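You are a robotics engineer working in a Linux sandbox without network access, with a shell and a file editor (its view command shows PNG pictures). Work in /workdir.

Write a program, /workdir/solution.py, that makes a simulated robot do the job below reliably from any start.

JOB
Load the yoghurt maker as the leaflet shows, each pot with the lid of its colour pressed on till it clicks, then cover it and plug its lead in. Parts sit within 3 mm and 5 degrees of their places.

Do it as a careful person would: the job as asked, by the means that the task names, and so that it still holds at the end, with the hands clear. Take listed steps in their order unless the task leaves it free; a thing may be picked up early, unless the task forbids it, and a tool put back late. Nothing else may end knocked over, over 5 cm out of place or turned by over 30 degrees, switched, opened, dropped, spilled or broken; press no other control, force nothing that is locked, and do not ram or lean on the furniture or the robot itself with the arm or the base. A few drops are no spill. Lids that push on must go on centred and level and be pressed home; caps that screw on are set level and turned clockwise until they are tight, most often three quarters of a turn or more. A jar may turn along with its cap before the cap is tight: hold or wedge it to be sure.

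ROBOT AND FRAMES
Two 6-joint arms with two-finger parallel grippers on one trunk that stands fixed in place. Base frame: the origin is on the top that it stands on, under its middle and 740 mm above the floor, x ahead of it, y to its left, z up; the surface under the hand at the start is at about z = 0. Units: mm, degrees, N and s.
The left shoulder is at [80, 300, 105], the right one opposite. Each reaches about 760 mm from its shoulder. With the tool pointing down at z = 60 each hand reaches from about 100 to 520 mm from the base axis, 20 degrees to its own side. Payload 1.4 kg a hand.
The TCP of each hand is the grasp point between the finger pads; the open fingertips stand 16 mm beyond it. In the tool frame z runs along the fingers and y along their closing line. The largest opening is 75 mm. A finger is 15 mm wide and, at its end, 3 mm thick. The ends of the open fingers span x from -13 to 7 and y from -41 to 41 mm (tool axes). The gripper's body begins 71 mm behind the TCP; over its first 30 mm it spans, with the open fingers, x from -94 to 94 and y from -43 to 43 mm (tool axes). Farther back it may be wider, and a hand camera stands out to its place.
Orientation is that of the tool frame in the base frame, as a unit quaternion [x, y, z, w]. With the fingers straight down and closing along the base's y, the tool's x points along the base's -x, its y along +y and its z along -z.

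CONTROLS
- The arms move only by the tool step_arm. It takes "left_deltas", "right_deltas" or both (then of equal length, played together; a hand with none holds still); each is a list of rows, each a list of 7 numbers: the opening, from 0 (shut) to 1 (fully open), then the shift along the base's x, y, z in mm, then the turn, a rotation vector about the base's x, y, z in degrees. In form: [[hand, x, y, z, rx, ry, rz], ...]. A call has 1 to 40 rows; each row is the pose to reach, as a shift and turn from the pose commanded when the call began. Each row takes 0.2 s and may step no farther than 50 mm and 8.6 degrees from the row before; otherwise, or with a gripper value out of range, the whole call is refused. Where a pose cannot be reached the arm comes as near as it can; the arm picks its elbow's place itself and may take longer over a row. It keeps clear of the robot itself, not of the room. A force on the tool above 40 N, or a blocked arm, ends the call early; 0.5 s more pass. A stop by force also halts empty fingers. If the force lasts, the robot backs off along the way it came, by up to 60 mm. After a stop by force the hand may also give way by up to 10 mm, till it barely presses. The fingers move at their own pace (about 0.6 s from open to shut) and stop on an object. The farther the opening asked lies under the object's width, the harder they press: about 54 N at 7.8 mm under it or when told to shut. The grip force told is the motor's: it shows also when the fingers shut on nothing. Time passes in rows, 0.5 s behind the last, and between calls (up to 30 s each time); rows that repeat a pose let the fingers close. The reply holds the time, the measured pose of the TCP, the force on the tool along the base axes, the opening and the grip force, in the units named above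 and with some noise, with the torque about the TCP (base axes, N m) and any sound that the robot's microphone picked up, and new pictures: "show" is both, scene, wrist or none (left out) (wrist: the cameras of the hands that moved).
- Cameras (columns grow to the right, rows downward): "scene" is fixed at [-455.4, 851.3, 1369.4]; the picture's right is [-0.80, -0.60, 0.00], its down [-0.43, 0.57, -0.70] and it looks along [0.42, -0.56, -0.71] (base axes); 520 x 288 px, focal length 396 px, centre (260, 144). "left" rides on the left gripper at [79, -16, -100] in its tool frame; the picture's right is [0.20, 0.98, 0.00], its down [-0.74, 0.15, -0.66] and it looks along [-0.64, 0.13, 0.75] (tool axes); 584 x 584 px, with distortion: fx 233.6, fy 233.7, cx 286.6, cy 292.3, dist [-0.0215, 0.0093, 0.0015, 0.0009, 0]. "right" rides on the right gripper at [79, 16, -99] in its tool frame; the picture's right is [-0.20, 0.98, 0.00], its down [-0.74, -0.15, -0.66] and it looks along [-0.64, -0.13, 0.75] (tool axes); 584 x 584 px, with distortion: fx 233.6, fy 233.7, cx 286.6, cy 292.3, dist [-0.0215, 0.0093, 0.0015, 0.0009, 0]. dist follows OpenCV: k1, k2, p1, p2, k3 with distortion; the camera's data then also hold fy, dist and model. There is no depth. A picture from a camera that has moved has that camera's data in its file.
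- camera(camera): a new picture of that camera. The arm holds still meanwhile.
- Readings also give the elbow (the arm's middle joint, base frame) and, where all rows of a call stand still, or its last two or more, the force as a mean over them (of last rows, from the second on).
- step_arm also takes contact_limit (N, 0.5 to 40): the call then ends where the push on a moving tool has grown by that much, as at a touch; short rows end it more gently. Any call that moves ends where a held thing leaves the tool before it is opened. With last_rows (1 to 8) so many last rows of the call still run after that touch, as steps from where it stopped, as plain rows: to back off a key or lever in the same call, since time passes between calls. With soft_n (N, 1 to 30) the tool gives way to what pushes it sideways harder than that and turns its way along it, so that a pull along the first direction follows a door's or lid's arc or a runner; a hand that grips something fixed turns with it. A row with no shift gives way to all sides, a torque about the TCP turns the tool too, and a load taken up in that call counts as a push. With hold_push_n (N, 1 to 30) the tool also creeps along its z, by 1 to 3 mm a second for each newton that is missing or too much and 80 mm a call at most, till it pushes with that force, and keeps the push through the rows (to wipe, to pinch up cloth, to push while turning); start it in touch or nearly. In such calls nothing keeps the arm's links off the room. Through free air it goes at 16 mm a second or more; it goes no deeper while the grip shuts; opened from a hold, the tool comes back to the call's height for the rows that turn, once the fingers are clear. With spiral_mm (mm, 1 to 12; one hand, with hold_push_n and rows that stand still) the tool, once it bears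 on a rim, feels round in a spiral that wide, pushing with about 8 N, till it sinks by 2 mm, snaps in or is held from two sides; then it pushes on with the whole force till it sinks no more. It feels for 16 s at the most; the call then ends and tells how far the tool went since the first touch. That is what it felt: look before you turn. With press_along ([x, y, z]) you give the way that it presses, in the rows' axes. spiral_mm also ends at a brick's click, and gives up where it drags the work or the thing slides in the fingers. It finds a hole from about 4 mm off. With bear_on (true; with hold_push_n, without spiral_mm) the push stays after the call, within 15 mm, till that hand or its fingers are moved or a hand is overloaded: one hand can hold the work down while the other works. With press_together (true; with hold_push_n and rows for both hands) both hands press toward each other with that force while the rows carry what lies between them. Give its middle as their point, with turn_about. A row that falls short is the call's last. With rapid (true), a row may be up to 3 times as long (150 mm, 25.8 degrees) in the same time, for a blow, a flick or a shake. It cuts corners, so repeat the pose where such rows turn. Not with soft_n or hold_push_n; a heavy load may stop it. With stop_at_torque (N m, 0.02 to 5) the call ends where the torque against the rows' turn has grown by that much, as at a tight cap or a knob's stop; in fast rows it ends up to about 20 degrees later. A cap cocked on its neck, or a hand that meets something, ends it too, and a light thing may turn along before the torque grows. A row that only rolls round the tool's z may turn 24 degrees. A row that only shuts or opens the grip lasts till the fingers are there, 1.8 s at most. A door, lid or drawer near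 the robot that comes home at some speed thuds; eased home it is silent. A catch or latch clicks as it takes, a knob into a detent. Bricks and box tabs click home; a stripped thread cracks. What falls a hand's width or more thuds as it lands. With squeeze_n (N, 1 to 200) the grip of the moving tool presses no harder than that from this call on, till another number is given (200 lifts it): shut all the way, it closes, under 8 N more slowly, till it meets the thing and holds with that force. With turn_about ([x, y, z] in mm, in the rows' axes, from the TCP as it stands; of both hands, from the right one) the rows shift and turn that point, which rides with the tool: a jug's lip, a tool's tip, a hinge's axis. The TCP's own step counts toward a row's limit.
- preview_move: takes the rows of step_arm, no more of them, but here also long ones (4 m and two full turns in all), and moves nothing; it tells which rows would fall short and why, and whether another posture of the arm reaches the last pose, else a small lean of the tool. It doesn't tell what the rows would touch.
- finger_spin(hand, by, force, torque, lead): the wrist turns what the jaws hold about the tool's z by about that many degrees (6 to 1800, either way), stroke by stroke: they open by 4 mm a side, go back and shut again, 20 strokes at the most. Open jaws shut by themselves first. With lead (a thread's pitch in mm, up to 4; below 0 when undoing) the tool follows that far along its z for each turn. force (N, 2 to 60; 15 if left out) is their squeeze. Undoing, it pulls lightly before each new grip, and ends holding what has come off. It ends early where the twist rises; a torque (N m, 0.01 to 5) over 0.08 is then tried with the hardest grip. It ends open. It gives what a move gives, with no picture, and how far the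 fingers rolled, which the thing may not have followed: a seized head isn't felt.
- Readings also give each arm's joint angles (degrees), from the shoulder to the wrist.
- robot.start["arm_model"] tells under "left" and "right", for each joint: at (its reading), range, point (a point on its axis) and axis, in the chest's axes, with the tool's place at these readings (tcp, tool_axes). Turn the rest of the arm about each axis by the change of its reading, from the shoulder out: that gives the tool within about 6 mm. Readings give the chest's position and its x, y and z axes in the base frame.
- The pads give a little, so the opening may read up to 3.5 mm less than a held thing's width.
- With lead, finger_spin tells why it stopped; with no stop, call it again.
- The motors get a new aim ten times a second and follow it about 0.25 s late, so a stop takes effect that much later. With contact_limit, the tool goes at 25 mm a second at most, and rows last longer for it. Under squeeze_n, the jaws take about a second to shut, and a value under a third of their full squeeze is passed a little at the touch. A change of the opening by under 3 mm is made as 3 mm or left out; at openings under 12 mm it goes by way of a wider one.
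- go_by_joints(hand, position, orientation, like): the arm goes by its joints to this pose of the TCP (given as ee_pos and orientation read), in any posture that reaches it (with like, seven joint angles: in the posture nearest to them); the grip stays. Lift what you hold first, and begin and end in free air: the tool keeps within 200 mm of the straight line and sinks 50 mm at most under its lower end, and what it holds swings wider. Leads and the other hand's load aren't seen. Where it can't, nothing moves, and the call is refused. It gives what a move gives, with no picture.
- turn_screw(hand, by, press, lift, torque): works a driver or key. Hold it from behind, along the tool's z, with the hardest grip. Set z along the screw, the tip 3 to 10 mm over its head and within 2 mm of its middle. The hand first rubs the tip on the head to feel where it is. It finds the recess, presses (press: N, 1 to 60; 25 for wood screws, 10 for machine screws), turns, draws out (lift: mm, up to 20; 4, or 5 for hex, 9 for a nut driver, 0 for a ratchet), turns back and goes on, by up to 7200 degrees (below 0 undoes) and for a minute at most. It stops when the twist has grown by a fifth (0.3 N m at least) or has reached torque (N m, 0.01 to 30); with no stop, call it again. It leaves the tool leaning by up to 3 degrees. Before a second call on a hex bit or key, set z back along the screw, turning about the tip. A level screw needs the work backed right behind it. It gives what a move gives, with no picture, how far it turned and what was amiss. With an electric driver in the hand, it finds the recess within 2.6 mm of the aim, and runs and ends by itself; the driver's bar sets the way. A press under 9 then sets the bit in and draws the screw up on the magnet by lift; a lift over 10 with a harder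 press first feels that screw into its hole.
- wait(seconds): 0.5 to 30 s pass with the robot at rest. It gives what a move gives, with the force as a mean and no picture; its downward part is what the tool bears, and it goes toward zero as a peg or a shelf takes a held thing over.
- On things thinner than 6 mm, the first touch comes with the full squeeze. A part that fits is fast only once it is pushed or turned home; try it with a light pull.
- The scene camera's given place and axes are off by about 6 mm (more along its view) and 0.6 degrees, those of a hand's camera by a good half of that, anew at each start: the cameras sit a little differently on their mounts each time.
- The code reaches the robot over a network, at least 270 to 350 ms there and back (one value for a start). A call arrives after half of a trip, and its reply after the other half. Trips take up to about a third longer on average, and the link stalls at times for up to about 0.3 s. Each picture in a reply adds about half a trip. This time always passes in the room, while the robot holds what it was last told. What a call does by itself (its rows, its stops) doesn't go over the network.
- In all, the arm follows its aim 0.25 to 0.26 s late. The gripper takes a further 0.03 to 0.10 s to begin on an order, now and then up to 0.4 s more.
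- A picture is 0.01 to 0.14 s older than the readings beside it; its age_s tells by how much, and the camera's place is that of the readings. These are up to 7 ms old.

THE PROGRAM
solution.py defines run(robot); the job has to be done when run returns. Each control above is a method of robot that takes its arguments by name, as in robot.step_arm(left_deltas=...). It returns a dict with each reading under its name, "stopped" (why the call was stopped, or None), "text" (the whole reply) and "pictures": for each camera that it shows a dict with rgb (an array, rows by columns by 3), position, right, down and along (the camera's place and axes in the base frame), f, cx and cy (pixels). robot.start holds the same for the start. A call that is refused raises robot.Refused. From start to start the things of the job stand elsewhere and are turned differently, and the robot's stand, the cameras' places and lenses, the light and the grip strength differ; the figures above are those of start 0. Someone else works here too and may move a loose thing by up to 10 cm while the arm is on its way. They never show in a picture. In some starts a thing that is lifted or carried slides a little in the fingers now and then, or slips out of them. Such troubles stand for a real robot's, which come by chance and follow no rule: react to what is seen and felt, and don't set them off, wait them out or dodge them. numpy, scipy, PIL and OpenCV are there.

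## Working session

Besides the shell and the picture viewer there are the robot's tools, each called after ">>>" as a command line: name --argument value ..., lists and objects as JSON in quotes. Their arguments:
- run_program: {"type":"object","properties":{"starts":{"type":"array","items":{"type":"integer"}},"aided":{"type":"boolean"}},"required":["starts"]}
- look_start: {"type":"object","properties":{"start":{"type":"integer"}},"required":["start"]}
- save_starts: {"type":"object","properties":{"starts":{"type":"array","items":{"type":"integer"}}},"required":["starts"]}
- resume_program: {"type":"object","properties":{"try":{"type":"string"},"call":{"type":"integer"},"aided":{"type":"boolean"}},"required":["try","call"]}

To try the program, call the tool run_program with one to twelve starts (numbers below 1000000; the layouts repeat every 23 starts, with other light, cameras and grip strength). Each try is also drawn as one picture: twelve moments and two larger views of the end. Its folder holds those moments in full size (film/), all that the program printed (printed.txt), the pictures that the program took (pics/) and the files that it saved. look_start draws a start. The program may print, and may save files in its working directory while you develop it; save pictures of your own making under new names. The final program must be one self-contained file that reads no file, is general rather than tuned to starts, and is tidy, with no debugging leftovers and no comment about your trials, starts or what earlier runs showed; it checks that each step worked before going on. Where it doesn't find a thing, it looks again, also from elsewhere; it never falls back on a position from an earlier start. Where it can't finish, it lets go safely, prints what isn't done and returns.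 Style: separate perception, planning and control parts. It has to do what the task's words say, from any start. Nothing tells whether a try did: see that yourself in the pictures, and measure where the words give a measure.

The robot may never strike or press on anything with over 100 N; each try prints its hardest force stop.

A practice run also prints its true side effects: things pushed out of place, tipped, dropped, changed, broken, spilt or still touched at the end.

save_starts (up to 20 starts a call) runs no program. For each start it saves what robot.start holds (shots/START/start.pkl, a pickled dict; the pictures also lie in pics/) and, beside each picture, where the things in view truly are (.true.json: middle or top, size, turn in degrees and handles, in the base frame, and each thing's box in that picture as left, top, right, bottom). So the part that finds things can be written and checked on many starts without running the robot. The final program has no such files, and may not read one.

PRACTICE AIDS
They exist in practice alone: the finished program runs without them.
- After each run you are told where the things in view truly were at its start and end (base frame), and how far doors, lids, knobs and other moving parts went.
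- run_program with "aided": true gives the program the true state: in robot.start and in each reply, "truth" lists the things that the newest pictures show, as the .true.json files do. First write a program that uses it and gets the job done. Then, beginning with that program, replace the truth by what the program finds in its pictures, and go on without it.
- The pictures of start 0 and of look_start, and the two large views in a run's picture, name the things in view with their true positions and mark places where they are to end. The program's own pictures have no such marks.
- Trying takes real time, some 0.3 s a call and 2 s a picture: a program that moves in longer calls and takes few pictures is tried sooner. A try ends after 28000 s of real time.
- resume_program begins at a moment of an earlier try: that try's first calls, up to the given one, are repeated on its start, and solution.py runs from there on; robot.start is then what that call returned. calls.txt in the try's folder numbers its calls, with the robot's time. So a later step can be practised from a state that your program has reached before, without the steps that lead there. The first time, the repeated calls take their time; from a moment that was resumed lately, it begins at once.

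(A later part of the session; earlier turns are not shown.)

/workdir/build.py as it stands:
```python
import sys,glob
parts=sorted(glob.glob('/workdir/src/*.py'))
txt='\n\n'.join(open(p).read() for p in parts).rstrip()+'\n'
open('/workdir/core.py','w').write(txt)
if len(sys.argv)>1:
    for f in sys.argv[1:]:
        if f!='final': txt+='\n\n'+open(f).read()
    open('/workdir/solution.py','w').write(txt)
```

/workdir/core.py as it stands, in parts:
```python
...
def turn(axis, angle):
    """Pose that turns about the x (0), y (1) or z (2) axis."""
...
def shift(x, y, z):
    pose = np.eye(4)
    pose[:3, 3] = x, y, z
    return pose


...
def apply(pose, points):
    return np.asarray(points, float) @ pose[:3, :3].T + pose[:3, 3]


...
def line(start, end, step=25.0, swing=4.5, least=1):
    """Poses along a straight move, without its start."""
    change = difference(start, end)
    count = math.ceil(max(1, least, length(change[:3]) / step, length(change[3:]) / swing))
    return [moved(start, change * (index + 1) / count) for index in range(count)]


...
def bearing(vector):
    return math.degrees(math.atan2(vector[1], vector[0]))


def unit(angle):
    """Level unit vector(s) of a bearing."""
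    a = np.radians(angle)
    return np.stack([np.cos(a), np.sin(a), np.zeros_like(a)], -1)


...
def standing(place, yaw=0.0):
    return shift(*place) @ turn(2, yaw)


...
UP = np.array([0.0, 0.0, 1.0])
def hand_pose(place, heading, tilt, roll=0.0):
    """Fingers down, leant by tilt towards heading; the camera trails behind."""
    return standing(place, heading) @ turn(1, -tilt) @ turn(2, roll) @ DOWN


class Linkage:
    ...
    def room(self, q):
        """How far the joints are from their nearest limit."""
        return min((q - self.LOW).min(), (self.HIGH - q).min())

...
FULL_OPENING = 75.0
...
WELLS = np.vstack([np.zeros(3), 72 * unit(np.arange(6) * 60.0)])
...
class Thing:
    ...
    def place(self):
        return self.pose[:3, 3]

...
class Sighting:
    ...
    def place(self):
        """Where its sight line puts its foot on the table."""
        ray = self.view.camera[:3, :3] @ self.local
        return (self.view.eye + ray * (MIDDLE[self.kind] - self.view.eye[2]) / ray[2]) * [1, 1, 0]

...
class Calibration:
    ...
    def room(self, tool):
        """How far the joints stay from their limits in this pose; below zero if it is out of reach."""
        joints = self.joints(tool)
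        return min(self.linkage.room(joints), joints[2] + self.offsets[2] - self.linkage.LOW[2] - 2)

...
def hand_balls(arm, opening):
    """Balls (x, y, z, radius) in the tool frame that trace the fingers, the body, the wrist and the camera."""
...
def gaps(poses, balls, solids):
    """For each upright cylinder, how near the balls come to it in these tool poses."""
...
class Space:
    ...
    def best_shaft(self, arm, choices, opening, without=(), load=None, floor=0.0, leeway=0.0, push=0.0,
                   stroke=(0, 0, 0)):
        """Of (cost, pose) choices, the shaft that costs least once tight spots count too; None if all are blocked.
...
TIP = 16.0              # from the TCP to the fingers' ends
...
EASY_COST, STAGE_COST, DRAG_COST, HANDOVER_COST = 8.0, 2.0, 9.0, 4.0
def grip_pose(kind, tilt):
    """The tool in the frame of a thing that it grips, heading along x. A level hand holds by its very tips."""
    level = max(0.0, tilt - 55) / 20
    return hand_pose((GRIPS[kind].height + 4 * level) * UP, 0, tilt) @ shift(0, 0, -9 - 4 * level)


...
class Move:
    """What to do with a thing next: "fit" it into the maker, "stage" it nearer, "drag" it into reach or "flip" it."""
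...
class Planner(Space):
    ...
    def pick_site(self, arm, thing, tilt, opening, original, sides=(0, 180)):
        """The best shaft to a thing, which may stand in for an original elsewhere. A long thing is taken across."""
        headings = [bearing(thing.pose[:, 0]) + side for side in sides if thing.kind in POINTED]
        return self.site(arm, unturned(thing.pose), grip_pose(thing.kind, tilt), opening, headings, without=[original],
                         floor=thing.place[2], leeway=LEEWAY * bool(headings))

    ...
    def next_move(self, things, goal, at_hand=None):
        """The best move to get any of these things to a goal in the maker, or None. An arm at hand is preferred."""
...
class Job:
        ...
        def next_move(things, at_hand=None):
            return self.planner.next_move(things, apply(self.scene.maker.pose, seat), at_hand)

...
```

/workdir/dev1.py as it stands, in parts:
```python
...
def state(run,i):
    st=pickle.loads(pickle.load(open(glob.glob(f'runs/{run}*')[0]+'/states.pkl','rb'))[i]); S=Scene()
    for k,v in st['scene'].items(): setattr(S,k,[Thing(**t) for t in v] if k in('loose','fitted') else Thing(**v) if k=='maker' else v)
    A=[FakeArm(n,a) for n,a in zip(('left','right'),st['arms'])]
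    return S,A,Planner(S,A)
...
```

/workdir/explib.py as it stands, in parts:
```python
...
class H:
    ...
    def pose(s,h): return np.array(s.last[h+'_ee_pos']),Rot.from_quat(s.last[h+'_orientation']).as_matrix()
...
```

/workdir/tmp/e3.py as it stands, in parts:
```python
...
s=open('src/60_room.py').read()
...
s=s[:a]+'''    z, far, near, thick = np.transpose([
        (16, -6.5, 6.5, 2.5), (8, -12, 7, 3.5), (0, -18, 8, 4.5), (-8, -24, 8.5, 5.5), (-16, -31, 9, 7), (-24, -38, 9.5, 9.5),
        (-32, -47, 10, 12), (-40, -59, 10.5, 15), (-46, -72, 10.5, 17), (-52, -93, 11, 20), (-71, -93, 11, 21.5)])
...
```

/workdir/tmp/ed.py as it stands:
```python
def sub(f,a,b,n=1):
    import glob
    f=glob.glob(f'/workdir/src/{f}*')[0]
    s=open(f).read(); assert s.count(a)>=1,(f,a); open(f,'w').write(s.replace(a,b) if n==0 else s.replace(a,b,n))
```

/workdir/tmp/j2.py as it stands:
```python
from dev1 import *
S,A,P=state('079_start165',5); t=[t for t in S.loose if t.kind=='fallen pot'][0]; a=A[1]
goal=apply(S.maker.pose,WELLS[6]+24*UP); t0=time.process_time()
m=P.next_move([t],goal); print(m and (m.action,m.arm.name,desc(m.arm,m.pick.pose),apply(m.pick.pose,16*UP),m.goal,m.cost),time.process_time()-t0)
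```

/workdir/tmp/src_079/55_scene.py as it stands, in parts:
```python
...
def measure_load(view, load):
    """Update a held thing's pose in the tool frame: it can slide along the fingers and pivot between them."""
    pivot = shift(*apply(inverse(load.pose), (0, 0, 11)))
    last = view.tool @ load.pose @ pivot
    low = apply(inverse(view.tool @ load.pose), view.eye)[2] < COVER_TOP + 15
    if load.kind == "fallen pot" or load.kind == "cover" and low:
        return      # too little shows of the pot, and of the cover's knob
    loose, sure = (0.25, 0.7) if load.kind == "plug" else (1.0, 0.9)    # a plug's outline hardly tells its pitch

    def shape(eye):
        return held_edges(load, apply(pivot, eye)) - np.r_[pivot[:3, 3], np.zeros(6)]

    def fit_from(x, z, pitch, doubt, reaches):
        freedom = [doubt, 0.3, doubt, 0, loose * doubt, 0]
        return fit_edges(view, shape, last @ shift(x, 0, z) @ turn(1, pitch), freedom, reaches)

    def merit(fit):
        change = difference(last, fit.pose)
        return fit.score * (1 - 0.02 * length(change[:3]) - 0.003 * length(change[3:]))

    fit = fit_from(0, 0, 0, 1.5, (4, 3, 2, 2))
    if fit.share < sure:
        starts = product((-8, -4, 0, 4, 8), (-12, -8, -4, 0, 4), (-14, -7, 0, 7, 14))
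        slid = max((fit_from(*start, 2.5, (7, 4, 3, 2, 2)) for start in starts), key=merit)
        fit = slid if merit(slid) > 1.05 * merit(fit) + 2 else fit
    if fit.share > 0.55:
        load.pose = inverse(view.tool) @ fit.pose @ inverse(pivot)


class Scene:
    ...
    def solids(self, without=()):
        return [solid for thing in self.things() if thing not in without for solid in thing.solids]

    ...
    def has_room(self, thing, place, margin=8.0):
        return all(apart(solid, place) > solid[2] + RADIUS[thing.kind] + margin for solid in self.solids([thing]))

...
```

```bash
cd /workdir && cat src/80_job.py; sed -n 160,215p src/75_handle.py
```

```text
# =============================================================================
# The job
# =============================================================================

# As the leaflet shows: plain in the middle, then damson, then quince, which starts by the socket.
LEAFLET = [("white", 0), ("purple", 2), ("purple", 4), ("purple", 6), ("yellow", 1), ("yellow", 3), ("yellow", 5)]

# Stances (outward swing, radius, height, tilt) of a first and a second round of pictures.
SURVEYS = [[(40, 200, 250, 20), (-5, 200, 250, 20), (-50, 200, 250, 20),
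            (-60, 170, 170, 3), (0, 190, 170, 3), (60, 190, 170, 3)],
           [(55, 200, 250, 30), (15, 200, 250, 30), (-25, 200, 250, 30), (-65, 190, 200, 10), (60, 190, 170, 3)]]


class Job:
    TRIES = 5

    def __init__(self, robot):
        self.arms = [Arm(robot, "left"), Arm(robot, "right")]
        self.scene = Scene()
        self.planner = Planner(self.scene, self.arms)
        self.handler = Handler(self.arms, self.scene, self.planner)
        self.shots = {}

    def steps(self):
        """The steps in their order, as (description, method, arguments)."""
        return [("find the things", self.survey, ()),
                ("turn the socket towards the plug", self.face_socket, ()),
                *(("put a {} pot in well {}".format(*pot), self.load_pot, pot) for pot in LEAFLET),
                *(("press a {} lid on the pot in well {}".format(*pot), self.lid_pot, pot) for pot in LEAFLET),
                ("put the cover on", self.put_cover_on, ()),
                ("plug the lead in", self.plug_in, ())]

    def survey(self):
        """Look round with both hands, calibrate the arms and map the table."""
        stances = SURVEYS[bool(self.shots)]
        for arm in self.arms:
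            taken = []
            for swing, *rest in stances:
                self.handler.go(arm, stance(arm, -swing * arm.linkage.side, *rest))
                taken.append((arm.view(), arm.joints))
            arm.calibration.mount = measure_mount([view for view, _ in taken])
            for view, joints in taken:
                view.remount(arm.calibration.mount)
                self.shots[view] = arm.calibration, joints
        maker = calibrate_by_survey(self.shots)
        if maker is None:
            raise Trouble("the maker is not to be seen")
        self.scene.maker = Thing("maker", "white", maker, error=3.0)
        for view in self.shots:
            self.scene.take_in(view)
        self.shots.clear()

    def search(self, kind, colour, found):
        """Look where the thing was, on and behind the maker and all over the table, till found() gives something."""
        missing = Thing(kind, colour, np.eye(4))
        known = [thing.place for thing in self.scene.loose if thing.is_a(kind, colour)]
        maker = self.scene.maker.place
        behind = maker + 90 * unit(bearing(maker - self.planner.nearest_arm(maker).linkage.base))
        sweeps = [(place, arm) for arm in sorted(self.arms, key=lambda arm: apart(arm.linkage.base, maker))
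                  for swing, radius in product((0, 45, -45), (260, 480))
                  for place in [arm.linkage.base + radius * unit(swing)]
                  if radius < 300 or self.scene.charted(place, 120) > 0.88]
        places = [(place, None) for place in self.scene.hints[-2:][::-1] + known[:3] + [maker, behind]] + sweeps
        self.scene.hints = []
        result = found()
        while not result and places:
            self.handler.look_at(*places.pop(0), missing)
            result = found()
        if not result:
            raise Trouble(f"no {missing.name} is to be found within reach")
        return result

    def fetch(self, kind, colour, seat):
        """Get a thing into the hand that can fit it, by way of other places if need be. Returns that arm."""
        def next_move(things, at_hand=None):
            return self.planner.next_move(things, apply(self.scene.maker.pose, seat), at_hand)

        actions = {"fit": self.handler.pick_up, "stage": self.handler.stage, "drag": self.handler.drag,
                   "flip": self.handler.flip}
        for _ in range(10):
            for arm in self.arms:
                if arm.load:
                    return arm
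            move = self.search(kind, colour, lambda: next_move(self.scene.of_kind(kind, colour)))
            try:
                if not self.handler.inspect(move):
                    self.planner.shun(move)
                elif move := self.handler.vetted(move.arm, partial(next_move, [move.thing], move.arm)):
                    actions[move.action](move)
            except Trouble:
                self.planner.shun(move)
                raise
        raise Trouble(f"the {kind} could not be fetched")

    def find_plug(self):
        return self.search("plug", "dark", lambda: max(self.scene.of_kind("plug", "dark"), default=None,
                                                       key=lambda plug: plug.support))

    def face_socket(self):
        """While the maker is empty and light, turn it if the plug could not be pushed into its socket otherwise."""
        self.handler.look_at(self.find_plug().place)
        home = self.scene.maker.place.copy()
        for stroke in range(8):
            angle = self.planner.maker_turn(self.find_plug(), reluctance=0.7 if stroke else 2.0)
            if angle == 0:
                return
            self.handler.turn_maker(angle / math.ceil(abs(angle) / 45), home)
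        raise Trouble("the maker does not turn")

    def fitted(self, arm, shaft, seat):
        """Let go of the thing in its seat, and see that it stays there."""
        part = replace(arm.load, pose=seat)
        if not self.scene.admit(self.handler.let_go(arm, shaft), part):
            raise Trouble(f"the {part.name} is not in its place")

    def load_pot(self, colour, well):
        seat = WELLS[well] + WELL_FLOOR * UP
        arm = self.fetch("pot", colour, seat)
        shaft, _ = self.handler.insert(arm, seat, DECK - WELL_FLOOR + 10, depth=8)
        self.fitted(arm, shaft, standing(seat))

    def lid_pot(self, colour, well):
        seat = WELLS[well] + LID_SEAT * UP
        arm = self.fetch("lid", colour, seat)
        shaft, lead = self.handler.insert(arm, seat, WELL_FLOOR + HEIGHT["pot"] - LID_SEAT + 8, depth=7)
        if not self.handler.press_home(arm, shaft, lead):
            raise Trouble("the lid does not click")
        self.fitted(arm, shaft, standing(seat))

    def put_cover_on(self):
        seat = DECK * UP
        arm = self.fetch("cover", "green", seat)
        for _ in range(3):
            shaft, lead = self.handler.insert(arm, seat, LID_SEAT + HEIGHT["lid"] - DECK + 10, depth=10)
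            self.handler.rub_in(arm, shaft, lead)
            cover = arm.load
            with suppress(Trouble):
                return self.fitted(arm, shaft, standing(seat))
            self.handler.take_again(arm, shaft, cover)
        raise Trouble("the cover does not go down inside the rim")

    def plug_in(self):
        arm = next((arm for arm in self.arms if arm.load), None)
        if arm is None:
            plan = partial(self.planner.plugging, self.find_plug(), self.scene.maker.pose, margin=-6)
            move = plan()
            move = move and self.handler.inspect(move) and plan()
            if not move:
                raise Trouble("the plug cannot be taken")
            self.handler.pick_up(move, lift=40)
            arm = move.arm
        for aside in (0, -2.5, 2.5, -5, 5):
            if self.handler.push_plug(arm, self.handler.offer_plug(arm, aside)):
                break
        else:
            raise Trouble("the plug does not click in")
        balls = hand_balls(arm, GRIPS["plug"].release)
        seated = self.scene.maker.pose @ PLUG_SEAT @ inverse(arm.load.pose)
        shaft = shaft_over(arm, seated, balls, self.planner.ceiling, 0, LEEWAY) or Shaft(seated)
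        self.fitted(arm, shaft, PLUG_SEAT)

    def quietly(self, action, *arguments):
        """Carry out an action. Returns whatever trouble it ran into, or None, so that the job can end in order."""
        try:
            action(*arguments)
        except Exception as trouble:
            return trouble
        return None

    def attempt(self, action, arguments):
        """Try a step, and again after trouble. Returns the last trouble if it never works."""
        for _ in range(self.TRIES):
            trouble = self.quietly(action, *arguments)
            if trouble is None:
                break
            self.quietly(self.handler.recover)
            if self.quietly(self.handler.put_back):
                self.quietly(self.handler.recover)
        return trouble

    def run(self):
        steps = self.steps()
        for index, (description, action, arguments) in enumerate(steps):
            trouble = self.attempt(action, arguments)
            if trouble:
                print(f"Could not {description}: {trouble}.")
                print("Not done: " + "; ".join(step[0] for step in steps[index:]) + ".")
                self.quietly(self.handler.put_aside)
                break
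        else:
            print("The maker is loaded, covered and plugged in.")
        for arm in self.arms:
            self.quietly(self.handler.park, arm)


def run(robot):
    Job(robot).run()
        """Stand the held lid on its rim and wheel it over between the fingers, which hold it only lightly for that."""
        self.descend(arm, shaft, 25)
        arm.settle(shaft.at(12), within=2.0)
        self.scene.loose.append(replace(arm.load, pose=standing(spot), error=20.0, upturned=False))
        arm.load, lead, onward = None, arm.lead(), shift(*(5 * unit(heading_of(shaft.pose))))
        arm.sink(shaft, beyond=12)
        touch = pose = arm.tool
        arm.set_squeeze(FLIP_SQUEEZE)
        try:
            for force in np.minimum(np.arange(3.0, 20.0, 1.5), FLIP_FORCE):
                if arm.short_of(touch, UP) < 10:
                    pose = onward @ pose
                    arm.bear(pose, -UP, force, lead)
            arm.bear(pose, -UP, 0, lead)
        finally:
            arm.asked_opening = GRIPS["lid"].release
            arm.set_squeeze(FULL_SQUEEZE)
        self.look_at(spot, arm)

    def drag(self, move):
        """Draw a thing over the table under the shut fingertips."""
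        arm, thing = move.arm, move.thing
        shaft = self.close_in(move)
        lead, way = arm.lead(), (move.goal - thing.place) * [1, 1, 0]
        arm.sink(shaft, beyond=8)
        for pose in [shaft.pose] * 2 + line(shaft.pose, shift(*way) @ shaft.pose, 10):
            arm.bear(pose, -UP, DRAG_FORCE, lead)
        arm.bear(pose, -UP, 0, lead)
        followed = 0.3 if thing.kind == "cover" else 0.75       # the tips slide on it as well
        thing.pose, thing.error = shift(*(followed * way)) @ thing.pose, 12.0
        arm.follow(line(arm.tool, raised(arm.tool, 50)))
        self.look_at(thing.place, arm)

    def find_maker_again(self, arm, held=None, doubt=5.0):
        """Measure the maker from where the hand is, wherever near its last place it now stands."""
        if not self.scene.track_maker(arm.view(), held, doubt):
            raise Trouble("the maker is not where it was")

    def turn_maker(self, angle, home):
        """Turn the empty maker by one stroke, and bring it back towards its home place."""
        move = self.planner.stroke(angle)
        arm, maker = move.arm, move.thing
        self.travel(arm, move.pick.top, GRIPS["maker"].approach)
        self.find_maker_again(arm, doubt=8)
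        shaft = self.planner.stroke(angle).pick
        hold = inverse(maker.pose) @ shaft.pose
        self.descend(arm, shaft, 45)
        self.find_maker_again(arm)
        shaft = replace(shaft, pose=maker.pose @ hold)
        arm.settle(shaft.at(25), within=1.0)
        self.grip(arm, shaft, "maker")
        hold = inverse(maker.pose) @ arm.tool
        end = standing((*home[:2], maker.place[2]), bearing(maker.pose[:, 0]) + angle)
        for _ in range(2):
            arm.nudge(raised(maker.pose, 4) @ hold)
        for pose in line(maker.pose, end, 20, 12):
```

```bash
cd /workdir && cat > tmp/j3.py <<'E'
from dev1 import *
S,A,P=state('079_start165',5); t=[t for t in S.loose if t.kind=='fallen pot'][0]; arm=A[1]
print(t.place, bearing(t.pose[:,0]), S.maker.place)
for x in S.loose: print(x.name, x.place.round(0))
others=S.solids([t]); outward=bearing(t.place-arm.linkage.base); hand=hand_balls(arm,0)
for stroke, side in product((90, 70, 50), (0, 180)):
    ahead = unit(bearing(t.pose[:, 0]) + side)
    there = replace(t, pose=shift(*((stroke - 10) * ahead)) @ t.pose)
    poses = [(abs(aside) / 45 + tilt / 20,
                          hand_pose(t.place - 48 * ahead + 8 * UP, outward + aside, tilt) @ shift(0, 0, -TIP))
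                         for tilt, aside in product((0, 10, 25), range(-90, 91, 15))]
    g=[gaps(line(pose, shift(*(stroke * ahead)) @ pose, 10), hand, others).min() for c,pose in poses]
    print(stroke, side, there.place.round(), S.has_room(t, there.place,0), bool(P.pick_site(arm,there,15,64,t)), max(g), bool(P.best_shaft(arm,poses,0)))
E
./py tmp/j3.py; grep -n "def has_room" -A14 src/55_scene.py; grep -n "def solids" -A22 src/55_scene.py; grep -n "RADIUS = \|HEIGHT = " -A2 src/*.py
```

```text
[ 339.37 -448.38   -0.29] -7.851373634698633 [ 350.99 -299.97    2.38]
purple lid [321. 228.   0.]
white lid [348.  77.   0.]
cover [553.  69.   0.]
yellow pot [ 247. -484.    0.]
yellow lid [136. 119.   0.]
yellow lid [269. -54.   0.]
purple lid [162. -32.   0.]
purple lid [ 144. -124.    0.]
plug [ 271. -119.   -2.]
yellow pot [ 131. -507.    0.]
yellow pot [ 470. -471.    0.]
yellow lid [ 358. -694.    0.]
purple fallen pot [ 339. -448.   -0.]
90 0 [ 419. -459.   -0.] False True 17.328265841796906 True
90 180 [ 260. -437.   -0.] False False 17.328265841796906 True
70 0 [ 399. -457.   -0.] True True 17.328265841796906 True
70 180 [ 280. -440.   -0.] False False 17.328265841796906 True
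50 0 [ 379. -454.   -0.] True False 17.328265841796906 True
50 180 [ 300. -443.   -0.] False False 17.758131510160105 True
200:    def has_room(self, thing, place, margin=8.0):
201-        return all(apart(solid, place) > solid[2] + RADIUS[thing.kind] + margin for solid in self.solids([thing]))
202-
203-    def free_spots(self, thing, margin):
204-        """Places on the bare table with room for the thing, for fingers round it and for a margin more."""
205-        bare = self.bare if thing.kind != "cover" else ndimage.binary_closing(self.bare, iterations=5)
206-        room = ndimage.distance_transform_edt(bare, CELL)
207-        for x, y, radius, _ in self.solids([thing]):
208-            room = np.minimum(room, np.hypot(GRID[..., 0] - x, GRID[..., 1] - y) - radius - 25)
209-        return GRID[::3, ::3][room[::3, ::3] > RADIUS[thing.kind] + margin - 4]
61:    def solids(self, without=()):
62-        return [solid for thing in self.things() if thing not in without for solid in thing.solids]
63-
64-    def of_kind(self, kind, colour):
65-        """The loose things of this sort that are worth going to. One that has fallen onto the maker goes first."""
66-        things = [thing for thing in self.loose if thing.is_a(kind, colour)]
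67-        most = max((thing.support for thing in things), default=0)
68-        return ([thing for thing in things if thing.perch]
69-                or [thing for thing in things if thing.support > min(0.5 * most, 0.7)])
70-
71-    def take_in(self, view, held=None, missing=None):
72-        """Bring the map up to date with a picture."""
73-        view.blockers = [thing.blocker for thing in self.things() + [held] if thing and thing not in self.loose]
74-        self.loose = [thing for thing in self.loose if not self._is_gone(view, thing)]
75-        for one in find_things(view, 0.7, missing):
76-            self._add(one)
77-        view.blockers = []
78-        table, seen = overhead(view, "table", 0)
79-        near = np.linalg.norm(GRID - view.eye, axis=2) < 2.3 * view.eye[2]
80-        self.bare |= ndimage.binary_erosion((table > 0.7) & (seen > 0.9) & near, iterations=2)
81-
82-    @staticmethod
83-    def _is_gone(view, thing):
src/40_shapes.py:7:RADIUS = {"pot": 27.3, "fallen pot": 38.0, "lid": 28.0, "maker": 115.0, "cover": 107.0, "plug": 24.0}
src/40_shapes.py:8:HEIGHT = {"pot": 64.0, "fallen pot": 54.0, "lid": 16.0, "maker": 52.0, "cover": 84.0, "plug": 16.0}
src/40_shapes.py-9-MIDDLE = {"pot": 58.0, "fallen pot": 27.0, "lid": 8.0, "maker": 44.0, "cover": 75.0, "plug": 8.0}
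src/40_shapes.py-10-POINTED = ("plug", "fallen pot")
```

```bash
cd /workdir && ./mk 079_start165 5 6; ./py tmp/j2.py; head -30 dev1.py; cat mk
```

```text
196 485s STEP 5 load_pot ('purple', 6) cpu112
None 2.0814596499999998
import os,pickle,glob,json,time,sys
os.system('python3 /workdir/build.py')
from core import *
np.set_printoptions(precision=2,suppress=True,linewidth=200)
def readpose(o,h):
    T=shift(*o[h+'_ee_pos']); T[:3,:3]=Rotation.from_quat(o[h+'_orientation']).as_matrix(); return T
def campose(p):
    T=shift(*p['position']); T[:3,:3]=Rotation.from_matrix(np.array([p['right'],p['down'],p['along']]).T).as_matrix(); return T
def rawview(o,h):
    T=readpose(o,h); p=o['pictures'][h]; return View(p,inverse(T)@campose(p),T,o[h+'_grip_width'])
def bgr(v): return np.clip(v.image,0,255).astype(np.uint8)[...,::-1].copy()
def dots(im,px,col,s=1,o=(0,0),r=1):
    for p in (np.asarray(px)-o+.5)*s-.5:
        if abs(p).max()<3000: cv2.circle(im,(int(p[0]*16),int(p[1]*16)),int(r*14),col,-1,cv2.LINE_AA,4)
def crop(v,P,half=60,size=400,sets=(),label=None,raw=False):
    c=np.round(v.project(np.array(P))).astype(int); o=c-half
    src=v.picture['rgb'][...,::-1] if raw else bgr(v)
    im=np.pad(src,((600,600),(600,600),(0,0)))[o[1]+600:o[1]+600+2*half,o[0]+600:o[0]+600+2*half]
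    im=cv2.resize(im,(size,size),interpolation=cv2.INTER_CUBIC)
    for pts,col in sets: dots(im,v.project(pts),col,size/2/half,o)
    im=im[::-1,::-1].copy()
    if label: cv2.putText(im,str(label),(3,14),0,.5,(0,0,255),1)
    return im
def outline(v,shape,pose):
    r=shape(apply(inverse(pose),v.eye)); P=apply(pose,r[:,:3]); return P[v.sees(P)] if len(P) else P
def tile(ims,cols,out='tmp/a.png'):
    ims=list(ims)
    while len(ims)%cols: ims.append(ims[0]*0)
    cv2.imwrite(out,np.vstack([np.hstack(ims[i:i+cols]) for i in range(0,len(ims),cols)]))
def views_of(run,cal='runs/011_start1/cal.pkl',h='right'):
#!/bin/bash
# ./mk            -> dev build;  ./mk RUN FIRST LAST -> dev build that resumes at step FIRST
cd /workdir; python3 build.py exp/dev.py $EXTRA
if [ -n "$1" ]; then sed -i "s/^RESUME=None/RESUME=('$1',$2,${3:-99})/" solution.py; grep -m1 "STEP $2 " runs/$1/trace.txt; fi
```

```bash
cd /workdir && cat >> tmp/j3.py <<'E'
stroke,side=70,0
ahead = unit(bearing(t.pose[:, 0]) + side)
for back in (48,55,62):
  for tilt, aside in product((0, 10, 25), range(-90, 91, 15)):
    pose=hand_pose(t.place - back * ahead + 8 * UP, outward + aside, tilt) @ shift(0, 0, -TIP)
    g=gaps(line(pose, shift(*(stroke * ahead)) @ pose, 10), hand, others).min()
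    b=P.best_shaft(arm,[(0,pose)],0); b2=P.best_shaft(arm,[(0,pose)],0,without=[t])
    if g>0 or b: print(back,tilt,aside,round(g,1),bool(b),bool(b2))
print(t.solids)
E
./py tmp/j3.py | tail -n +21
```

```text
48 0 -75 3.0 False False
48 0 -60 13.7 False True
48 0 -45 17.3 False True
48 0 -30 14.1 False True
48 0 -15 8.7 False True
48 0 0 6.2 False True
48 0 15 6.4 False True
48 0 30 0.8 False True
48 10 -90 0.9 False False
48 10 -75 0.9 False False
48 10 -60 0.9 True True
48 10 -45 0.9 False True
48 10 -30 2.3 False True
48 10 -15 1.5 False True
48 10 0 1.7 False True
48 10 15 5.1 False True
48 10 30 2.8 False True
48 25 15 5.0 False True
48 25 30 0.7 False False
48 25 75 2.1 False False
48 25 90 0.7 False False
55 0 -60 7.3 False False
55 0 -45 15.6 True True
55 0 -30 14.0 False True
55 0 -15 8.5 False True
55 0 0 5.9 False True
55 0 15 6.4 False True
55 0 30 0.5 False True
55 10 -75 0.9 False False
55 10 -60 0.9 False False
55 10 -45 0.9 True True
55 10 -30 4.3 False True
55 10 -15 1.2 False True
55 10 0 1.7 False True
55 10 15 5.6 False True
55 10 30 3.1 False True
55 25 -45 -18.6 True True
55 25 -30 -9.2 True True
55 25 -15 -8.3 True True
55 25 0 -2.4 True True
55 25 15 3.9 True True
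55 25 75 0.7 False False
62 0 -60 0.6 False False
62 0 -45 10.0 False False
62 0 -30 14.1 True True
62 0 -15 8.6 False True
62 0 0 5.9 False True
62 0 15 6.2 False True
62 0 30 0.5 False True
62 10 -60 0.9 False False
62 10 -45 1.4 True True
62 10 -30 4.6 True True
62 10 -15 1.3 False True
62 10 0 1.5 False True
62 10 15 7.6 False True
62 10 30 2.9 False True
62 25 -45 -14.7 True True
62 25 -30 -8.9 True True
62 25 -15 -8.7 True True
62 25 0 1.2 True True
62 25 15 4.2 True True
[(np.float64(331.4423032079301), np.float64(-447.2915974518858), 29, np.float64(54.709774259365375)), (np.float64(347.2923152773849), np.float64(-449.4772592276726), 29, np.float64(54.709774259365375))]
```

```bash
cd /workdir && PYTHONPATH=tmp python3 - <<'E'
from ed import sub
sub('65','''        for stroke, side in product((90, 70, 50), (0, 180)):
            ahead = unit(bearing(thing.pose[:, 0]) + side)
            there = replace(thing, pose=shift(*((stroke - 10) * ahead)) @ thing.pose)
            if self.scene.has_room(thing, there.place, 0) and self.pick_site(arm, there, 15, 64, thing):
                poses = [(abs(aside) / 45 + tilt / 20,
                          hand_pose(thing.place - 48 * ahead + 8 * UP, outward + aside, tilt) @ shift(0, 0, -TIP))
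                         for tilt, aside in product((0, 10, 25), range(-90, 91, 15))]
                pick = self.best_shaft(arm, [(cost, pose) for cost, pose in poses if gaps(
                    line(pose, shift(*(stroke * ahead)) @ pose, 10), hand, others).min() > 5], 0)
                if pick:
                    return Move("drag", arm, thing, pick, thing.place + stroke * ahead, DRAG_COST + pick.cost)
        return None
''','''        for distance, side in product((80, 60, 40), (0, 180)):
            ahead = unit(bearing(thing.pose[:, 0]) + side)
            there, way = replace(thing, pose=shift(*(distance * ahead)) @ thing.pose), (distance + 22) * ahead
            if self.scene.has_room(thing, there.place, 0) and self.pick_site(arm, there, 15, FULL_OPENING, thing):
                choices = [(abs(aside) / 45 + tilt / 20,
                            hand_pose(thing.place - 60 * ahead + 8 * UP, outward + aside, tilt) @ shift(0, 0, -TIP))
                           for tilt, aside in product((0, 10, 25), range(-90, 91, 15))]
                pick = self.best_shaft(arm, [(cost, pose) for cost, pose in choices
                                             if gaps(line(pose, shift(*way) @ pose, 10), hand, others).min() > 4], 0)
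                if pick:
                    return Move("drag", arm, thing, pick, thing.place + way, DRAG_COST + pick.cost)
        return None
''')
E
./mk 079_start165 5 6; ./py tmp/j2.py
```

```text
196 485s STEP 5 load_pot ('purple', 6) cpu112
('drag', 'right', 't25/20', array([ 279.93, -440.19,    7.71]), array([ 420.6 , -459.59,   -0.29]), np.float64(12.719174956640158)) 1.9645310470000001
```

>>> resume_program --try "079_start165" --call 196 --aided true

```text
start 165: the program ran to its end; ended at 1133 s after 172 calls; force stops 1, the hardest at 43 N; side effects: none; picture: runs/080_start165/film.png
truly, at the start (base frame, mm): yoghurt maker middle [352.0, -292.0, 26.0], turned -90.0 degrees; plain yoghurt pot middle [170.0, -315.0, 32.0], turned 54.0 degrees; damson yoghurt pot middle [165.0, -687.0, 32.0], turned 104.0 degrees; quince yoghurt pot middle [252.0, -481.0, 32.0], turned -87.0 degrees; damson yoghurt pot middle [509.0, -620.0, 32.0], turned -8.0 degrees; quince yoghurt pot middle [137.0, -503.0, 32.0], turned 89.0 degrees; damson yoghurt pot middle [555.0, -540.0, 32.0], turned -72.0 degrees; quince yoghurt pot middle [471.0, -469.0, 32.0], turned -76.0 degrees; clear cover middle [556.0, 63.0, 42.0], turned -94.0 degrees; white pot lid middle [355.0, 71.0, 8.0], turned -74.0 degrees; purple pot lid middle [168.0, -33.0, 8.0], turned 158.0 degrees; purple pot lid middle [149.0, -127.0, 8.0], turned -153.0 degrees; yellow pot lid middle [361.0, -688.0, 8.0], turned 153.0 degrees; purple pot lid middle [328.0, 227.0, 8.0], turned -125.0 degrees; yellow pot lid middle [142.0, 118.0, 8.0], turned -148.0 degrees; lead plug middle [277.0, -120.0, 8.0], turned 90.0 degrees
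truly, at the end (base frame, mm): yoghurt maker middle [353.0, -292.0, 26.0], turned -90.0 degrees; plain yoghurt pot middle [354.0, -300.0, 56.0], turned 40.0 degrees; damson yoghurt pot middle [292.0, -264.0, 56.0], turned 174.0 degrees; quince yoghurt pot middle [252.0, -481.0, 32.0], turned -87.0 degrees; damson yoghurt pot middle [354.0, -372.0, 56.0], turned 29.0 degrees; quince yoghurt pot middle [137.0, -503.0, 32.0], turned 89.0 degrees; damson yoghurt pot middle [414.0, -436.0, 27.0], turned -73.0 degrees; quince yoghurt pot middle [472.0, -469.0, 32.0], turned -77.0 degrees; clear cover middle [556.0, 63.0, 42.0], turned -94.0 degrees; white pot lid middle [355.0, 71.0, 8.0], turned -74.0 degrees; purple pot lid middle [168.0, -33.0, 8.0], turned 158.0 degrees; yellow pot lid middle [274.0, -55.0, 8.0], turned -116.0 degrees; yellow pot lid middle [361.0, -688.0, 8.0], turned 153.0 degrees; purple pot lid middle [328.0, 227.0, 8.0], turned -125.0 degrees; yellow pot lid middle [142.0, 118.0, 8.0], turned -148.0 degrees; lead plug middle [277.0, -120.0, 8.0], turned 90.0 degrees
219 load_pot ('purple', 6) the right arm was stopped
280 load_pot ('purple', 6) no purple pot is to be found within reach
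309 load_pot ('purple', 6) no purple pot is to be found within reach
337 load_pot ('purple', 6) no purple pot is to be found within reach
365 load_pot ('purple', 6) no purple pot is to be found within reach
Could not put a purple pot in well 6: no purple pot is to be found within reach.
Not done: put a purple pot in well 6.
calls 368 time 1133.2 cpu 250
```

```bash
cd /workdir && W=220 ./trc 080_start165 196 262
```

```text
196 0s STEP 5 load_pot ('purple', 6) cpu1
196 0s plan 1 drag right purple fallen pot [ 339.4 -448.4   -0.3] t25/20 [ 420.6 -459.6   -0.3] 12.72
198 491s  confirm purple fallen pot True [ 338.9 -449.3    1.5] 0.80/68 ([ 346., -447.,    0.]), 90)
198 491s plan 1 drag right purple fallen pot [ 338.9 -449.3    1.5] t25/20 [ 420.2 -460.2    1.5] 11.91
201 496s  drift 1.27
201 496s  confirm purple fallen pot True [ 339.4 -449.1    1.2] 0.76/44 ([ 346., -447.,    0.]), 90)
215 514s  sink -4.23 off [-0.4  0.8] F [-3.9  0.5 15.5]
216 516s   bear 7.0 [-1.4  1.1 -6.1 -0.   0.1  0.1] [-3.2  1.4 20.5] False
217 517s   bear 7.0 [-1.7  1.8 -7.3 -0.   0.1  0.1] [-4.3  0.9 22.4] False
218 519s   bear 7.0 [-10.5   3.7  -8.3   0.5   1.8   0.2] [-10.9   3.   34.1] False
219 520s ! stopped in row 3 (right hand): the force on the tool passed its limit at 43 N (the readings are from after the stop); the commanded pose is now the measured one
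219 520s TROUBLE load_pot the right arm was stopped
221 524s plan 1 drag right purple fallen pot [ 339.4 -449.1    1.2] t0/-40 [ 420.9 -458.7    1.2] 12.84
223 531s  confirm purple fallen pot True [ 338.5 -449.4   -0.5] 0.78/54 ([ 346., -447.,    0.]), 90)
223 531s plan 1 drag right purple fallen pot [ 338.5 -449.4   -0.5] t0/-41 [ 419.6 -461.7   -0.5] 12.78
226 536s  drift 0.54
226 536s  confirm purple fallen pot True [ 339.  -448.8    0. ] 0.85/64 ([ 346., -447.,    0.]), 90)
240 554s  sink -5.74 off [-0.1  0.4] F [ 0.8 -1.6  6.5]
241 555s   bear 7.0 [ 0.2  0.2 -6.1  0.2  0.7  0.1] [-1.9 -0.5  9.6] False
242 557s   bear 7.0 [ 0.2  0.2 -6.1  0.2  0.7  0.1] [-2.  -0.2  9.2] False
243 558s   bear 7.0 [-7.4  2.  -6.1  0.3  2.5  0.2] [-3.7 -0.3  9.9] False
244 560s   bear 7.0 [-15.6   3.7  -6.    0.5   4.2   0.6] [-5.4 -0.9 11. ] False
245 562s   bear 7.0 [-23.5   5.3  -5.7   0.8   6.3   1.1] [-7.  -0.6 10.7] False
246 563s   bear 7.0 [-27.6   6.   -5.7   1.    7.4   1.3] [-8.   0.9  7.9] False
247 565s   bear 7.0 [-29.5   6.9  -5.6   1.    8.    1.2] [-8.7  0.4  6.9] False
248 567s   bear 7.0 [-26.9   5.8  -5.7   0.8   7.7   1. ] [-9.   0.4  6.9] False
249 568s   bear 7.0 [-28.    6.1  -5.5   0.8   7.6   1. ] [-8.9 -0.3  6.1] False
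250 570s   bear 7.0 [-28.7   6.8  -5.4   0.8   7.7   1. ] [-8.4 -0.3  7. ] False
251 572s   bear 7.0 [-27.7   7.1  -5.5   0.9   7.6   1. ] [-7.1  1.2  6.9] False
252 573s   bear 0 [-15.9   5.   -4.8   0.5   4.8   0.4] [-2.8  0.2  2.3] False
253 575s lookout [ 399.5 -458.5    0. ]
255 580s  confirm purple fallen pot True [ 412.9 -439.7   -5.1] 0.61/47 ([ 414., -436.,    0.]), 90)
255 580s plan 1
255 580s lookout [ 412.9 -439.7   -5.1]
257 585s  confirm purple fallen pot True [ 409.3 -437.6   -1.7] 0.84/58 ([ 414., -436.,    0.]), 90)
257 585s plan 1
257 585s lookout [ 351.  -300.     2.4]
259 594s  maker True [ 348.6 -301.1    1.4] 90.06 0.72/267 n2 ([ 357.2, -301.5,    0. ]), 90.0)
259 594s plan 1
259 594s lookout [ 441.  -300.     2.4]
261 607s plan 1
261 607s lookout [ 320. -300.    0.]
```

View /workdir/runs/080_start165/film.png

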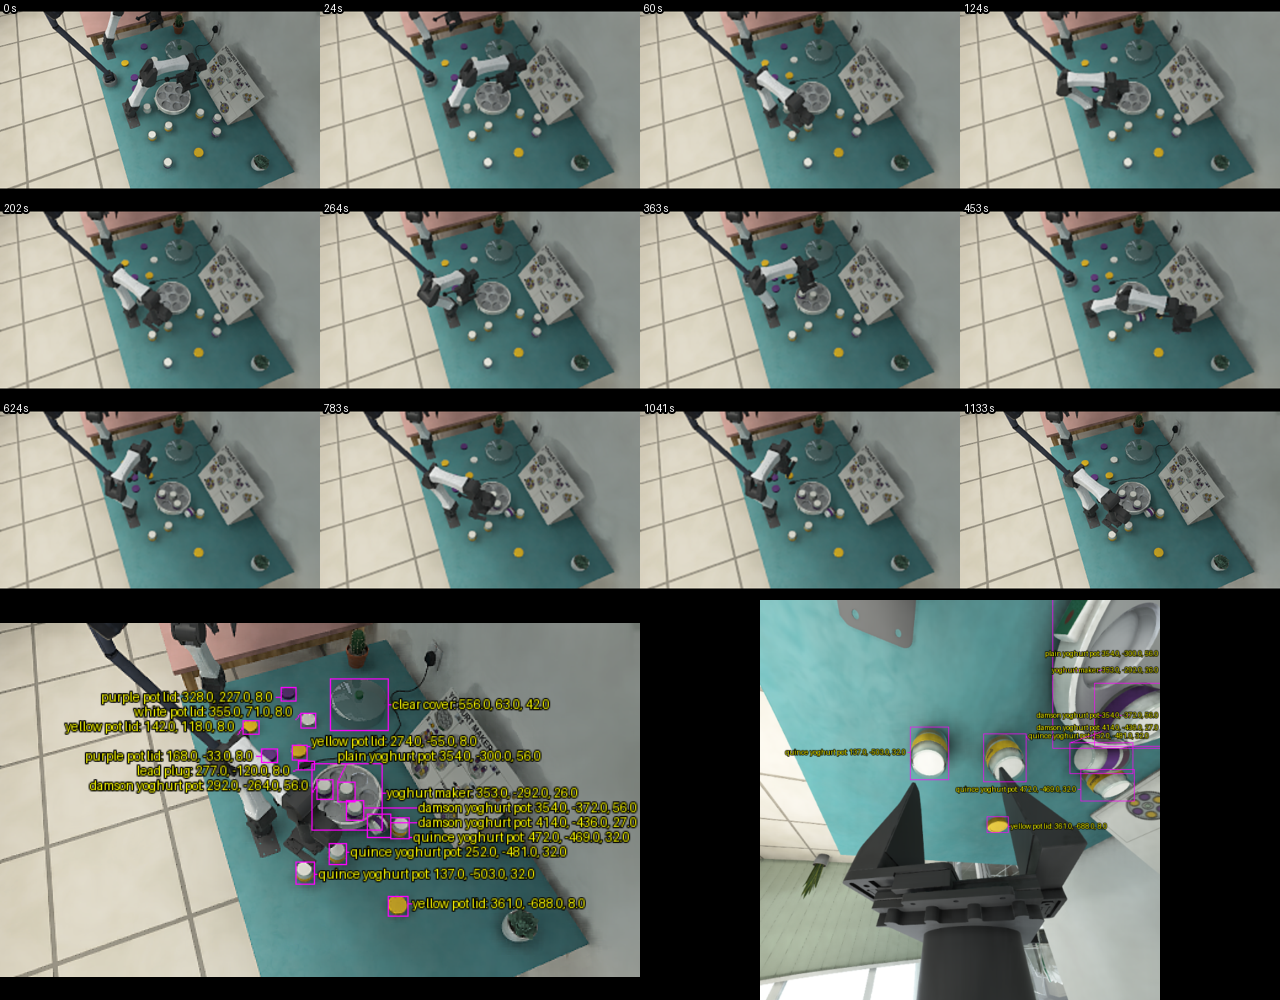

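```bash
cd /workdir && cat > tmp/j4.py <<'E'
from dev1 import *
S,A,P=state('079_start165',5); t=[t for t in S.loose if t.kind=='fallen pot'][0]; arm=A[1]
R0=t.pose.copy()
goal=apply(S.maker.pose,WELLS[6]+24*UP)
for yaw in (-73,107):
  t.pose=shift(409.3,-437.6,0)@turn(2,yaw+7.85)@shift(*-R0[:3,3])@R0
  print(yaw,bearing(t.pose[:,0]),[ (s[0].round(),s[1].round()) for s in t.solids])
  for tilt in (0,5,10,15,25,35,48):
    for op in (75,64):
      p=P.pick_site(arm,t,tilt,op,None)
      g=[]
      for side in (0,180):
        pose=standing(t.place,yaw+side)@grip_pose('fallen pot',tilt)
        gg=gaps([pose],hand_balls(arm,op),S.solids([t])); g.append((gg.min().round(1),np.round(S.solids([t])[gg.argmin()]),round(arm.calibration.room(pose))))
      print(tilt,op,bool(p),g)
  m=P.next_move([t],goal); print(m and (m.action,m.cost))
E
./py tmp/j4.py; sed -n 1,160p src/75_handle.py
```

```text
-73 -73.00137363469864 [(np.float64(407.0), np.float64(-430.0)), (np.float64(412.0), np.float64(-445.0))]
0 75 False [(np.float64(-8.5), array([ 470., -471.,   27.,   64.]), 25), (np.float64(-8.4), array([ 351., -372.,   27.,   90.]), -3)]
0 64 False [(np.float64(-6.5), array([ 470., -471.,   27.,   64.]), 25), (np.float64(-8.4), array([ 351., -372.,   27.,   90.]), -3)]
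5 75 False [(np.float64(-6.2), array([ 470., -471.,   27.,   64.]), 30), (np.float64(-2.3), array([ 351., -372.,   27.,   90.]), -5)]
5 64 False [(np.float64(-4.5), array([ 470., -471.,   27.,   64.]), 30), (np.float64(-2.3), array([ 351., -372.,   27.,   90.]), -5)]
10 75 False [(np.float64(-3.8), array([ 470., -471.,   27.,   64.]), 34), (np.float64(2.9), array([ 351., -372.,   27.,   90.]), -8)]
10 64 False [(np.float64(-2.2), array([ 470., -471.,   27.,   64.]), 34), (np.float64(3.2), array([ 351., -372.,   27.,   90.]), -8)]
15 75 False [(np.float64(-1.1), array([ 470., -471.,   27.,   64.]), 38), (np.float64(1.8), array([ 470., -471.,   27.,   64.]), -10)]
15 64 False [(np.float64(0.3), array([ 470., -471.,   27.,   64.]), 38), (np.float64(2.1), array([ 470., -471.,   27.,   64.]), -10)]
25 75 False [(np.float64(-6.9), array([ 351., -300.,   27.,   90.]), 46), (np.float64(-4.1), array([ 470., -471.,   27.,   64.]), -15)]
25 64 False [(np.float64(-6.9), array([ 351., -300.,   27.,   90.]), 46), (np.float64(-3.9), array([ 470., -471.,   27.,   64.]), -15)]
35 75 False [(np.float64(-12.7), array([ 351., -300.,   27.,   90.]), 55), (np.float64(-9.2), array([ 470., -471.,   27.,   64.]), -21)]
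35 64 False [(np.float64(-12.7), array([ 351., -300.,   27.,   90.]), 55), (np.float64(-9.0), array([ 470., -471.,   27.,   64.]), -21)]
48 75 False [(np.float64(-30.5), array([ 351., -300.,  115.,   50.]), 44), (np.float64(-15.1), array([ 470., -471.,   27.,   64.]), -30)]
48 64 False [(np.float64(-30.5), array([ 351., -300.,  115.,   50.]), 44), (np.float64(-14.2), array([ 470., -471.,   27.,   64.]), -30)]
('stage', np.float64(8.511128307334143))
107 106.99862636530138 [(np.float64(412.0), np.float64(-445.0)), (np.float64(407.0), np.float64(-430.0))]
0 75 False [(np.float64(-8.4), array([ 351., -372.,   27.,   90.]), -3), (np.float64(-8.5), array([ 470., -471.,   27.,   64.]), 25)]
0 64 False [(np.float64(-8.4), array([ 351., -372.,   27.,   90.]), -3), (np.float64(-6.5), array([ 470., -471.,   27.,   64.]), 25)]
5 75 False [(np.float64(-2.3), array([ 351., -372.,   27.,   90.]), -5), (np.float64(-6.2), array([ 470., -471.,   27.,   64.]), 30)]
5 64 False [(np.float64(-2.3), array([ 351., -372.,   27.,   90.]), -5), (np.float64(-4.5), array([ 470., -471.,   27.,   64.]), 30)]
10 75 False [(np.float64(2.9), array([ 351., -372.,   27.,   90.]), -8), (np.float64(-3.8), array([ 470., -471.,   27.,   64.]), 34)]
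10 64 False [(np.float64(3.2), array([ 351., -372.,   27.,   90.]), -8), (np.float64(-2.2), array([ 470., -471.,   27.,   64.]), 34)]
15 75 False [(np.float64(1.8), array([ 470., -471.,   27.,   64.]), -10), (np.float64(-1.1), array([ 470., -471.,   27.,   64.]), 38)]
15 64 False [(np.float64(2.1), array([ 470., -471.,   27.,   64.]), -10), (np.float64(0.3), array([ 470., -471.,   27.,   64.]), 38)]
25 75 False [(np.float64(-4.1), array([ 470., -471.,   27.,   64.]), -15), (np.float64(-6.9), array([ 351., -300.,   27.,   90.]), 46)]
25 64 False [(np.float64(-3.9), array([ 470., -471.,   27.,   64.]), -15), (np.float64(-6.9), array([ 351., -300.,   27.,   90.]), 46)]
35 75 False [(np.float64(-9.2), array([ 470., -471.,   27.,   64.]), -21), (np.float64(-12.7), array([ 351., -300.,   27.,   90.]), 55)]
35 64 False [(np.float64(-9.0), array([ 470., -471.,   27.,   64.]), -21), (np.float64(-12.7), array([ 351., -300.,   27.,   90.]), 55)]
48 75 False [(np.float64(-15.1), array([ 470., -471.,   27.,   64.]), -30), (np.float64(-30.5), array([ 351., -300.,  115.,   50.]), 44)]
48 64 False [(np.float64(-14.2), array([ 470., -471.,   27.,   64.]), -30), (np.float64(-30.5), array([ 351., -300.,  115.,   50.]), 44)]
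('stage', np.float64(11.611129060895086))
# =============================================================================
# Control: handling things
# =============================================================================

class Handler:
    """Takes things and sets them down, checking each move by eye and by feel."""

    def __init__(self, arms, scene, planner):
        self.arms, self.scene, self.planner = arms, scene, planner
        self.way_back = None    # the shaft down which the held thing gets back onto the table
        self.maker_slid = 0.0   # how far the plug has pushed the maker
        self.regrips = 0        # how often the plug has been put back to be gripped anew

    def go(self, arm, end, then=()):
        opening = arm.opening if arm.load else arm.asked_opening
        arm.follow(self.planner.route(arm, end, opening, arm.load) + list(then))

    def park(self, arm):
        if apart(arm.tool[:3, 3], rest_pose(arm)[:3, 3]) > 30:
            self.go(arm, rest_pose(arm))

    def travel(self, arm, end, opening=None, then=()):
        """Go to a pose at the height of travel, with the other arm out of the way, and look."""
        for other in self.arms:
            if other is not arm:
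                self.park(other)
        if opening is not None:
            arm.asked_opening = opening
        self.go(arm, end, then)
        return arm.view()

    def descend(self, arm, shaft, height, opening=None):
        return self.travel(arm, shaft.top, opening, shaft.between(shaft.height, min(height, shaft.height)))

    def look_at(self, place, arm=None, missing=None):
        view = self.travel(*self.planner.lookout(place, arm), FULL_OPENING)
        self.scene.take_in(view, missing=missing)
        if missing and apart(place, self.scene.maker.place) < 10:
            self.scene.track_maker(view)
            self.scene.find_stray(view, missing)
        self.scene.review(view, place)

    def inspect(self, move):
        """Hover over a thing and measure it and its neighbours. False if it is not there."""
        arm, opening = move.arm, move.pick.opening or FULL_OPENING
        over = shaft_over(arm, move.pick.top, hand_balls(arm, opening), self.planner.ceiling, 0, LEEWAY) or move.pick
        view = self.travel(arm, over.top, opening)
        self.scene.take_in(view)
        if move.thing in self.scene.loose and self.scene.confirm(view, move.thing, 8):
            return True
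        self.scene.forget(move.thing)
        return False

    def is_allowed(self, move):
        try:
            path = self.planner.route(move.arm, move.pick.top, move.pick.opening)[::-3][:30][::-1]
        except Trouble:
            return False
        return move.arm.may_follow(path + [raised(move.pick.pose, -3)], move.pick.opening)

    def vetted(self, arm, plan):
        """The best move that plan() gives, leaving out any that the robot would not let this hovering arm make."""
        for _ in range(8):
            move = plan()
            if move is None or move.arm is not arm:
                break
            if self.is_allowed(move):
                return move
            self.planner.shun(move)
        return None

    def close_in(self, move):
        """Come down near a thing and measure it again. Returns the shaft to it."""
        arm, thing, shaft = move.arm, move.thing, move.pick
        hold, top = inverse(thing.pose) @ shaft.pose, max(0.0, thing.place[2]) + HEIGHT[thing.kind]
        near = max(top + 45 - shaft.pose[2, 3], top + 10 - (shaft.pose @ arm.calibration.mount)[2, 3])
        hidden = (move.action, thing.kind) == ("drag", "cover")     # shut fingers may hide its knob
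        if not self.scene.confirm(self.descend(arm, shaft, near, shaft.opening), thing, 5) and not hidden:
            raise Trouble(f"the {thing.name} is no longer where it was")
        shaft = replace(shaft, pose=thing.pose @ hold)
        arm.settle(shaft.at(top + 22 - shaft.pose[2, 3]), within=1.0)
        return shaft

    def grip(self, arm, shaft, kind):
        """Sink to the foot of a shaft and shut the fingers on what is there."""
        if arm.sink(shaft) > 6:
            raise Trouble(f"the fingers met something on their way to the {kind}")
        arm.set_opening(0)
        if not arm.holds(kind):
            raise Trouble(f"the fingers missed the {kind}")

    def pick_up(self, move, lift=60.0):
        arm, thing = move.arm, move.thing
        shaft = self.close_in(move)
        self.grip(arm, shaft, thing.kind)
        arm.load, self.way_back = in_hand(arm.tool, thing), shaft
        self.scene.lifted(thing)
        if thing.perch:
            self.way_back = self.planner.free_landing(arm) or shaft
        arm.nudge(shaft.at(20))
        arm.follow(shaft.between(30, min(lift, shaft.height)))
        self.check_load(arm)

    def check_load(self, arm):
        """Measure how the held thing sits in the fingers. Returns the picture, and the thing in the base frame."""
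        view = arm.view()
        if not arm.holds(arm.load.kind):
            raise Trouble(f"the {arm.load.name} has slipped out of the fingers")
        measure_load(view, arm.load)
        return view, replace(arm.load, pose=view.tool @ arm.load.pose)

    def let_go(self, arm, shaft):
        """Open the fingers, rise from the thing and look."""
        arm.set_opening(GRIPS[arm.load.kind].release)
        arm.load = None
        arm.nudge(raised(arm.tool, 22))
        arm.follow(shaft.between(35, max(35.0, min(65.0, shaft.height))))
        return arm.view()

    def set_down(self, arm, shaft):
        """Stand the held thing on the table at the foot of a shaft."""
        self.descend(arm, shaft, 30)
        self.check_load(arm)
        arm.settle(shaft.at(15), within=3.0)
        if arm.sink(shaft, beyond=20) > 15:
            raise Trouble(f"something is in the way of the {arm.load.name}")
        thing = replace(arm.load, pose=arm.tool @ arm.load.pose, error=4.0)
        thing.pose = standing(thing.place * [1, 1, 0], bearing(thing.pose[:, 0]))
        self.scene.loose.append(thing)
        self.let_go(arm, shaft)

    def stage(self, move):
        """Take a thing to a free place."""
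        arm = move.arm
        self.pick_up(move)
        shaft = self.planner.landing("stage", arm, [move.goal])
        if shaft:
            self.travel(arm, shaft.top)
            self.scene.take_in(*self.check_load(arm))
        if not shaft or not self.scene.has_room(arm.load, move.goal):
            self.planner.shun(move)
            shaft = self.way_back
        self.set_down(arm, shaft)

    def flip(self, move):
        """Take an upturned lid or a fallen pot, and set it right at a free place."""
        arm = move.arm
        self.pick_up(move)
        sites = islice(self.planner.flip_sites(arm, move.thing, arm.load), 4)
        spot, shaft = min(sites, key=lambda site: site[1].cost, default=(None, None))
        if not shaft:
            raise Trouble(f"there is no room to set the {move.thing.name} right")
        if move.thing.kind == "lid":
            self.wheel_over(arm, shaft, spot)
        else:
            arm.load = replace(arm.load, kind="pot", pose=arm.load.pose @ inverse(ON_FOOT))
            self.set_down(arm, shaft)

    def wheel_over(self, arm, shaft, spot):
        """Stand the held lid on its rim and wheel it over between the fingers, which hold it only lightly for that."""
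```

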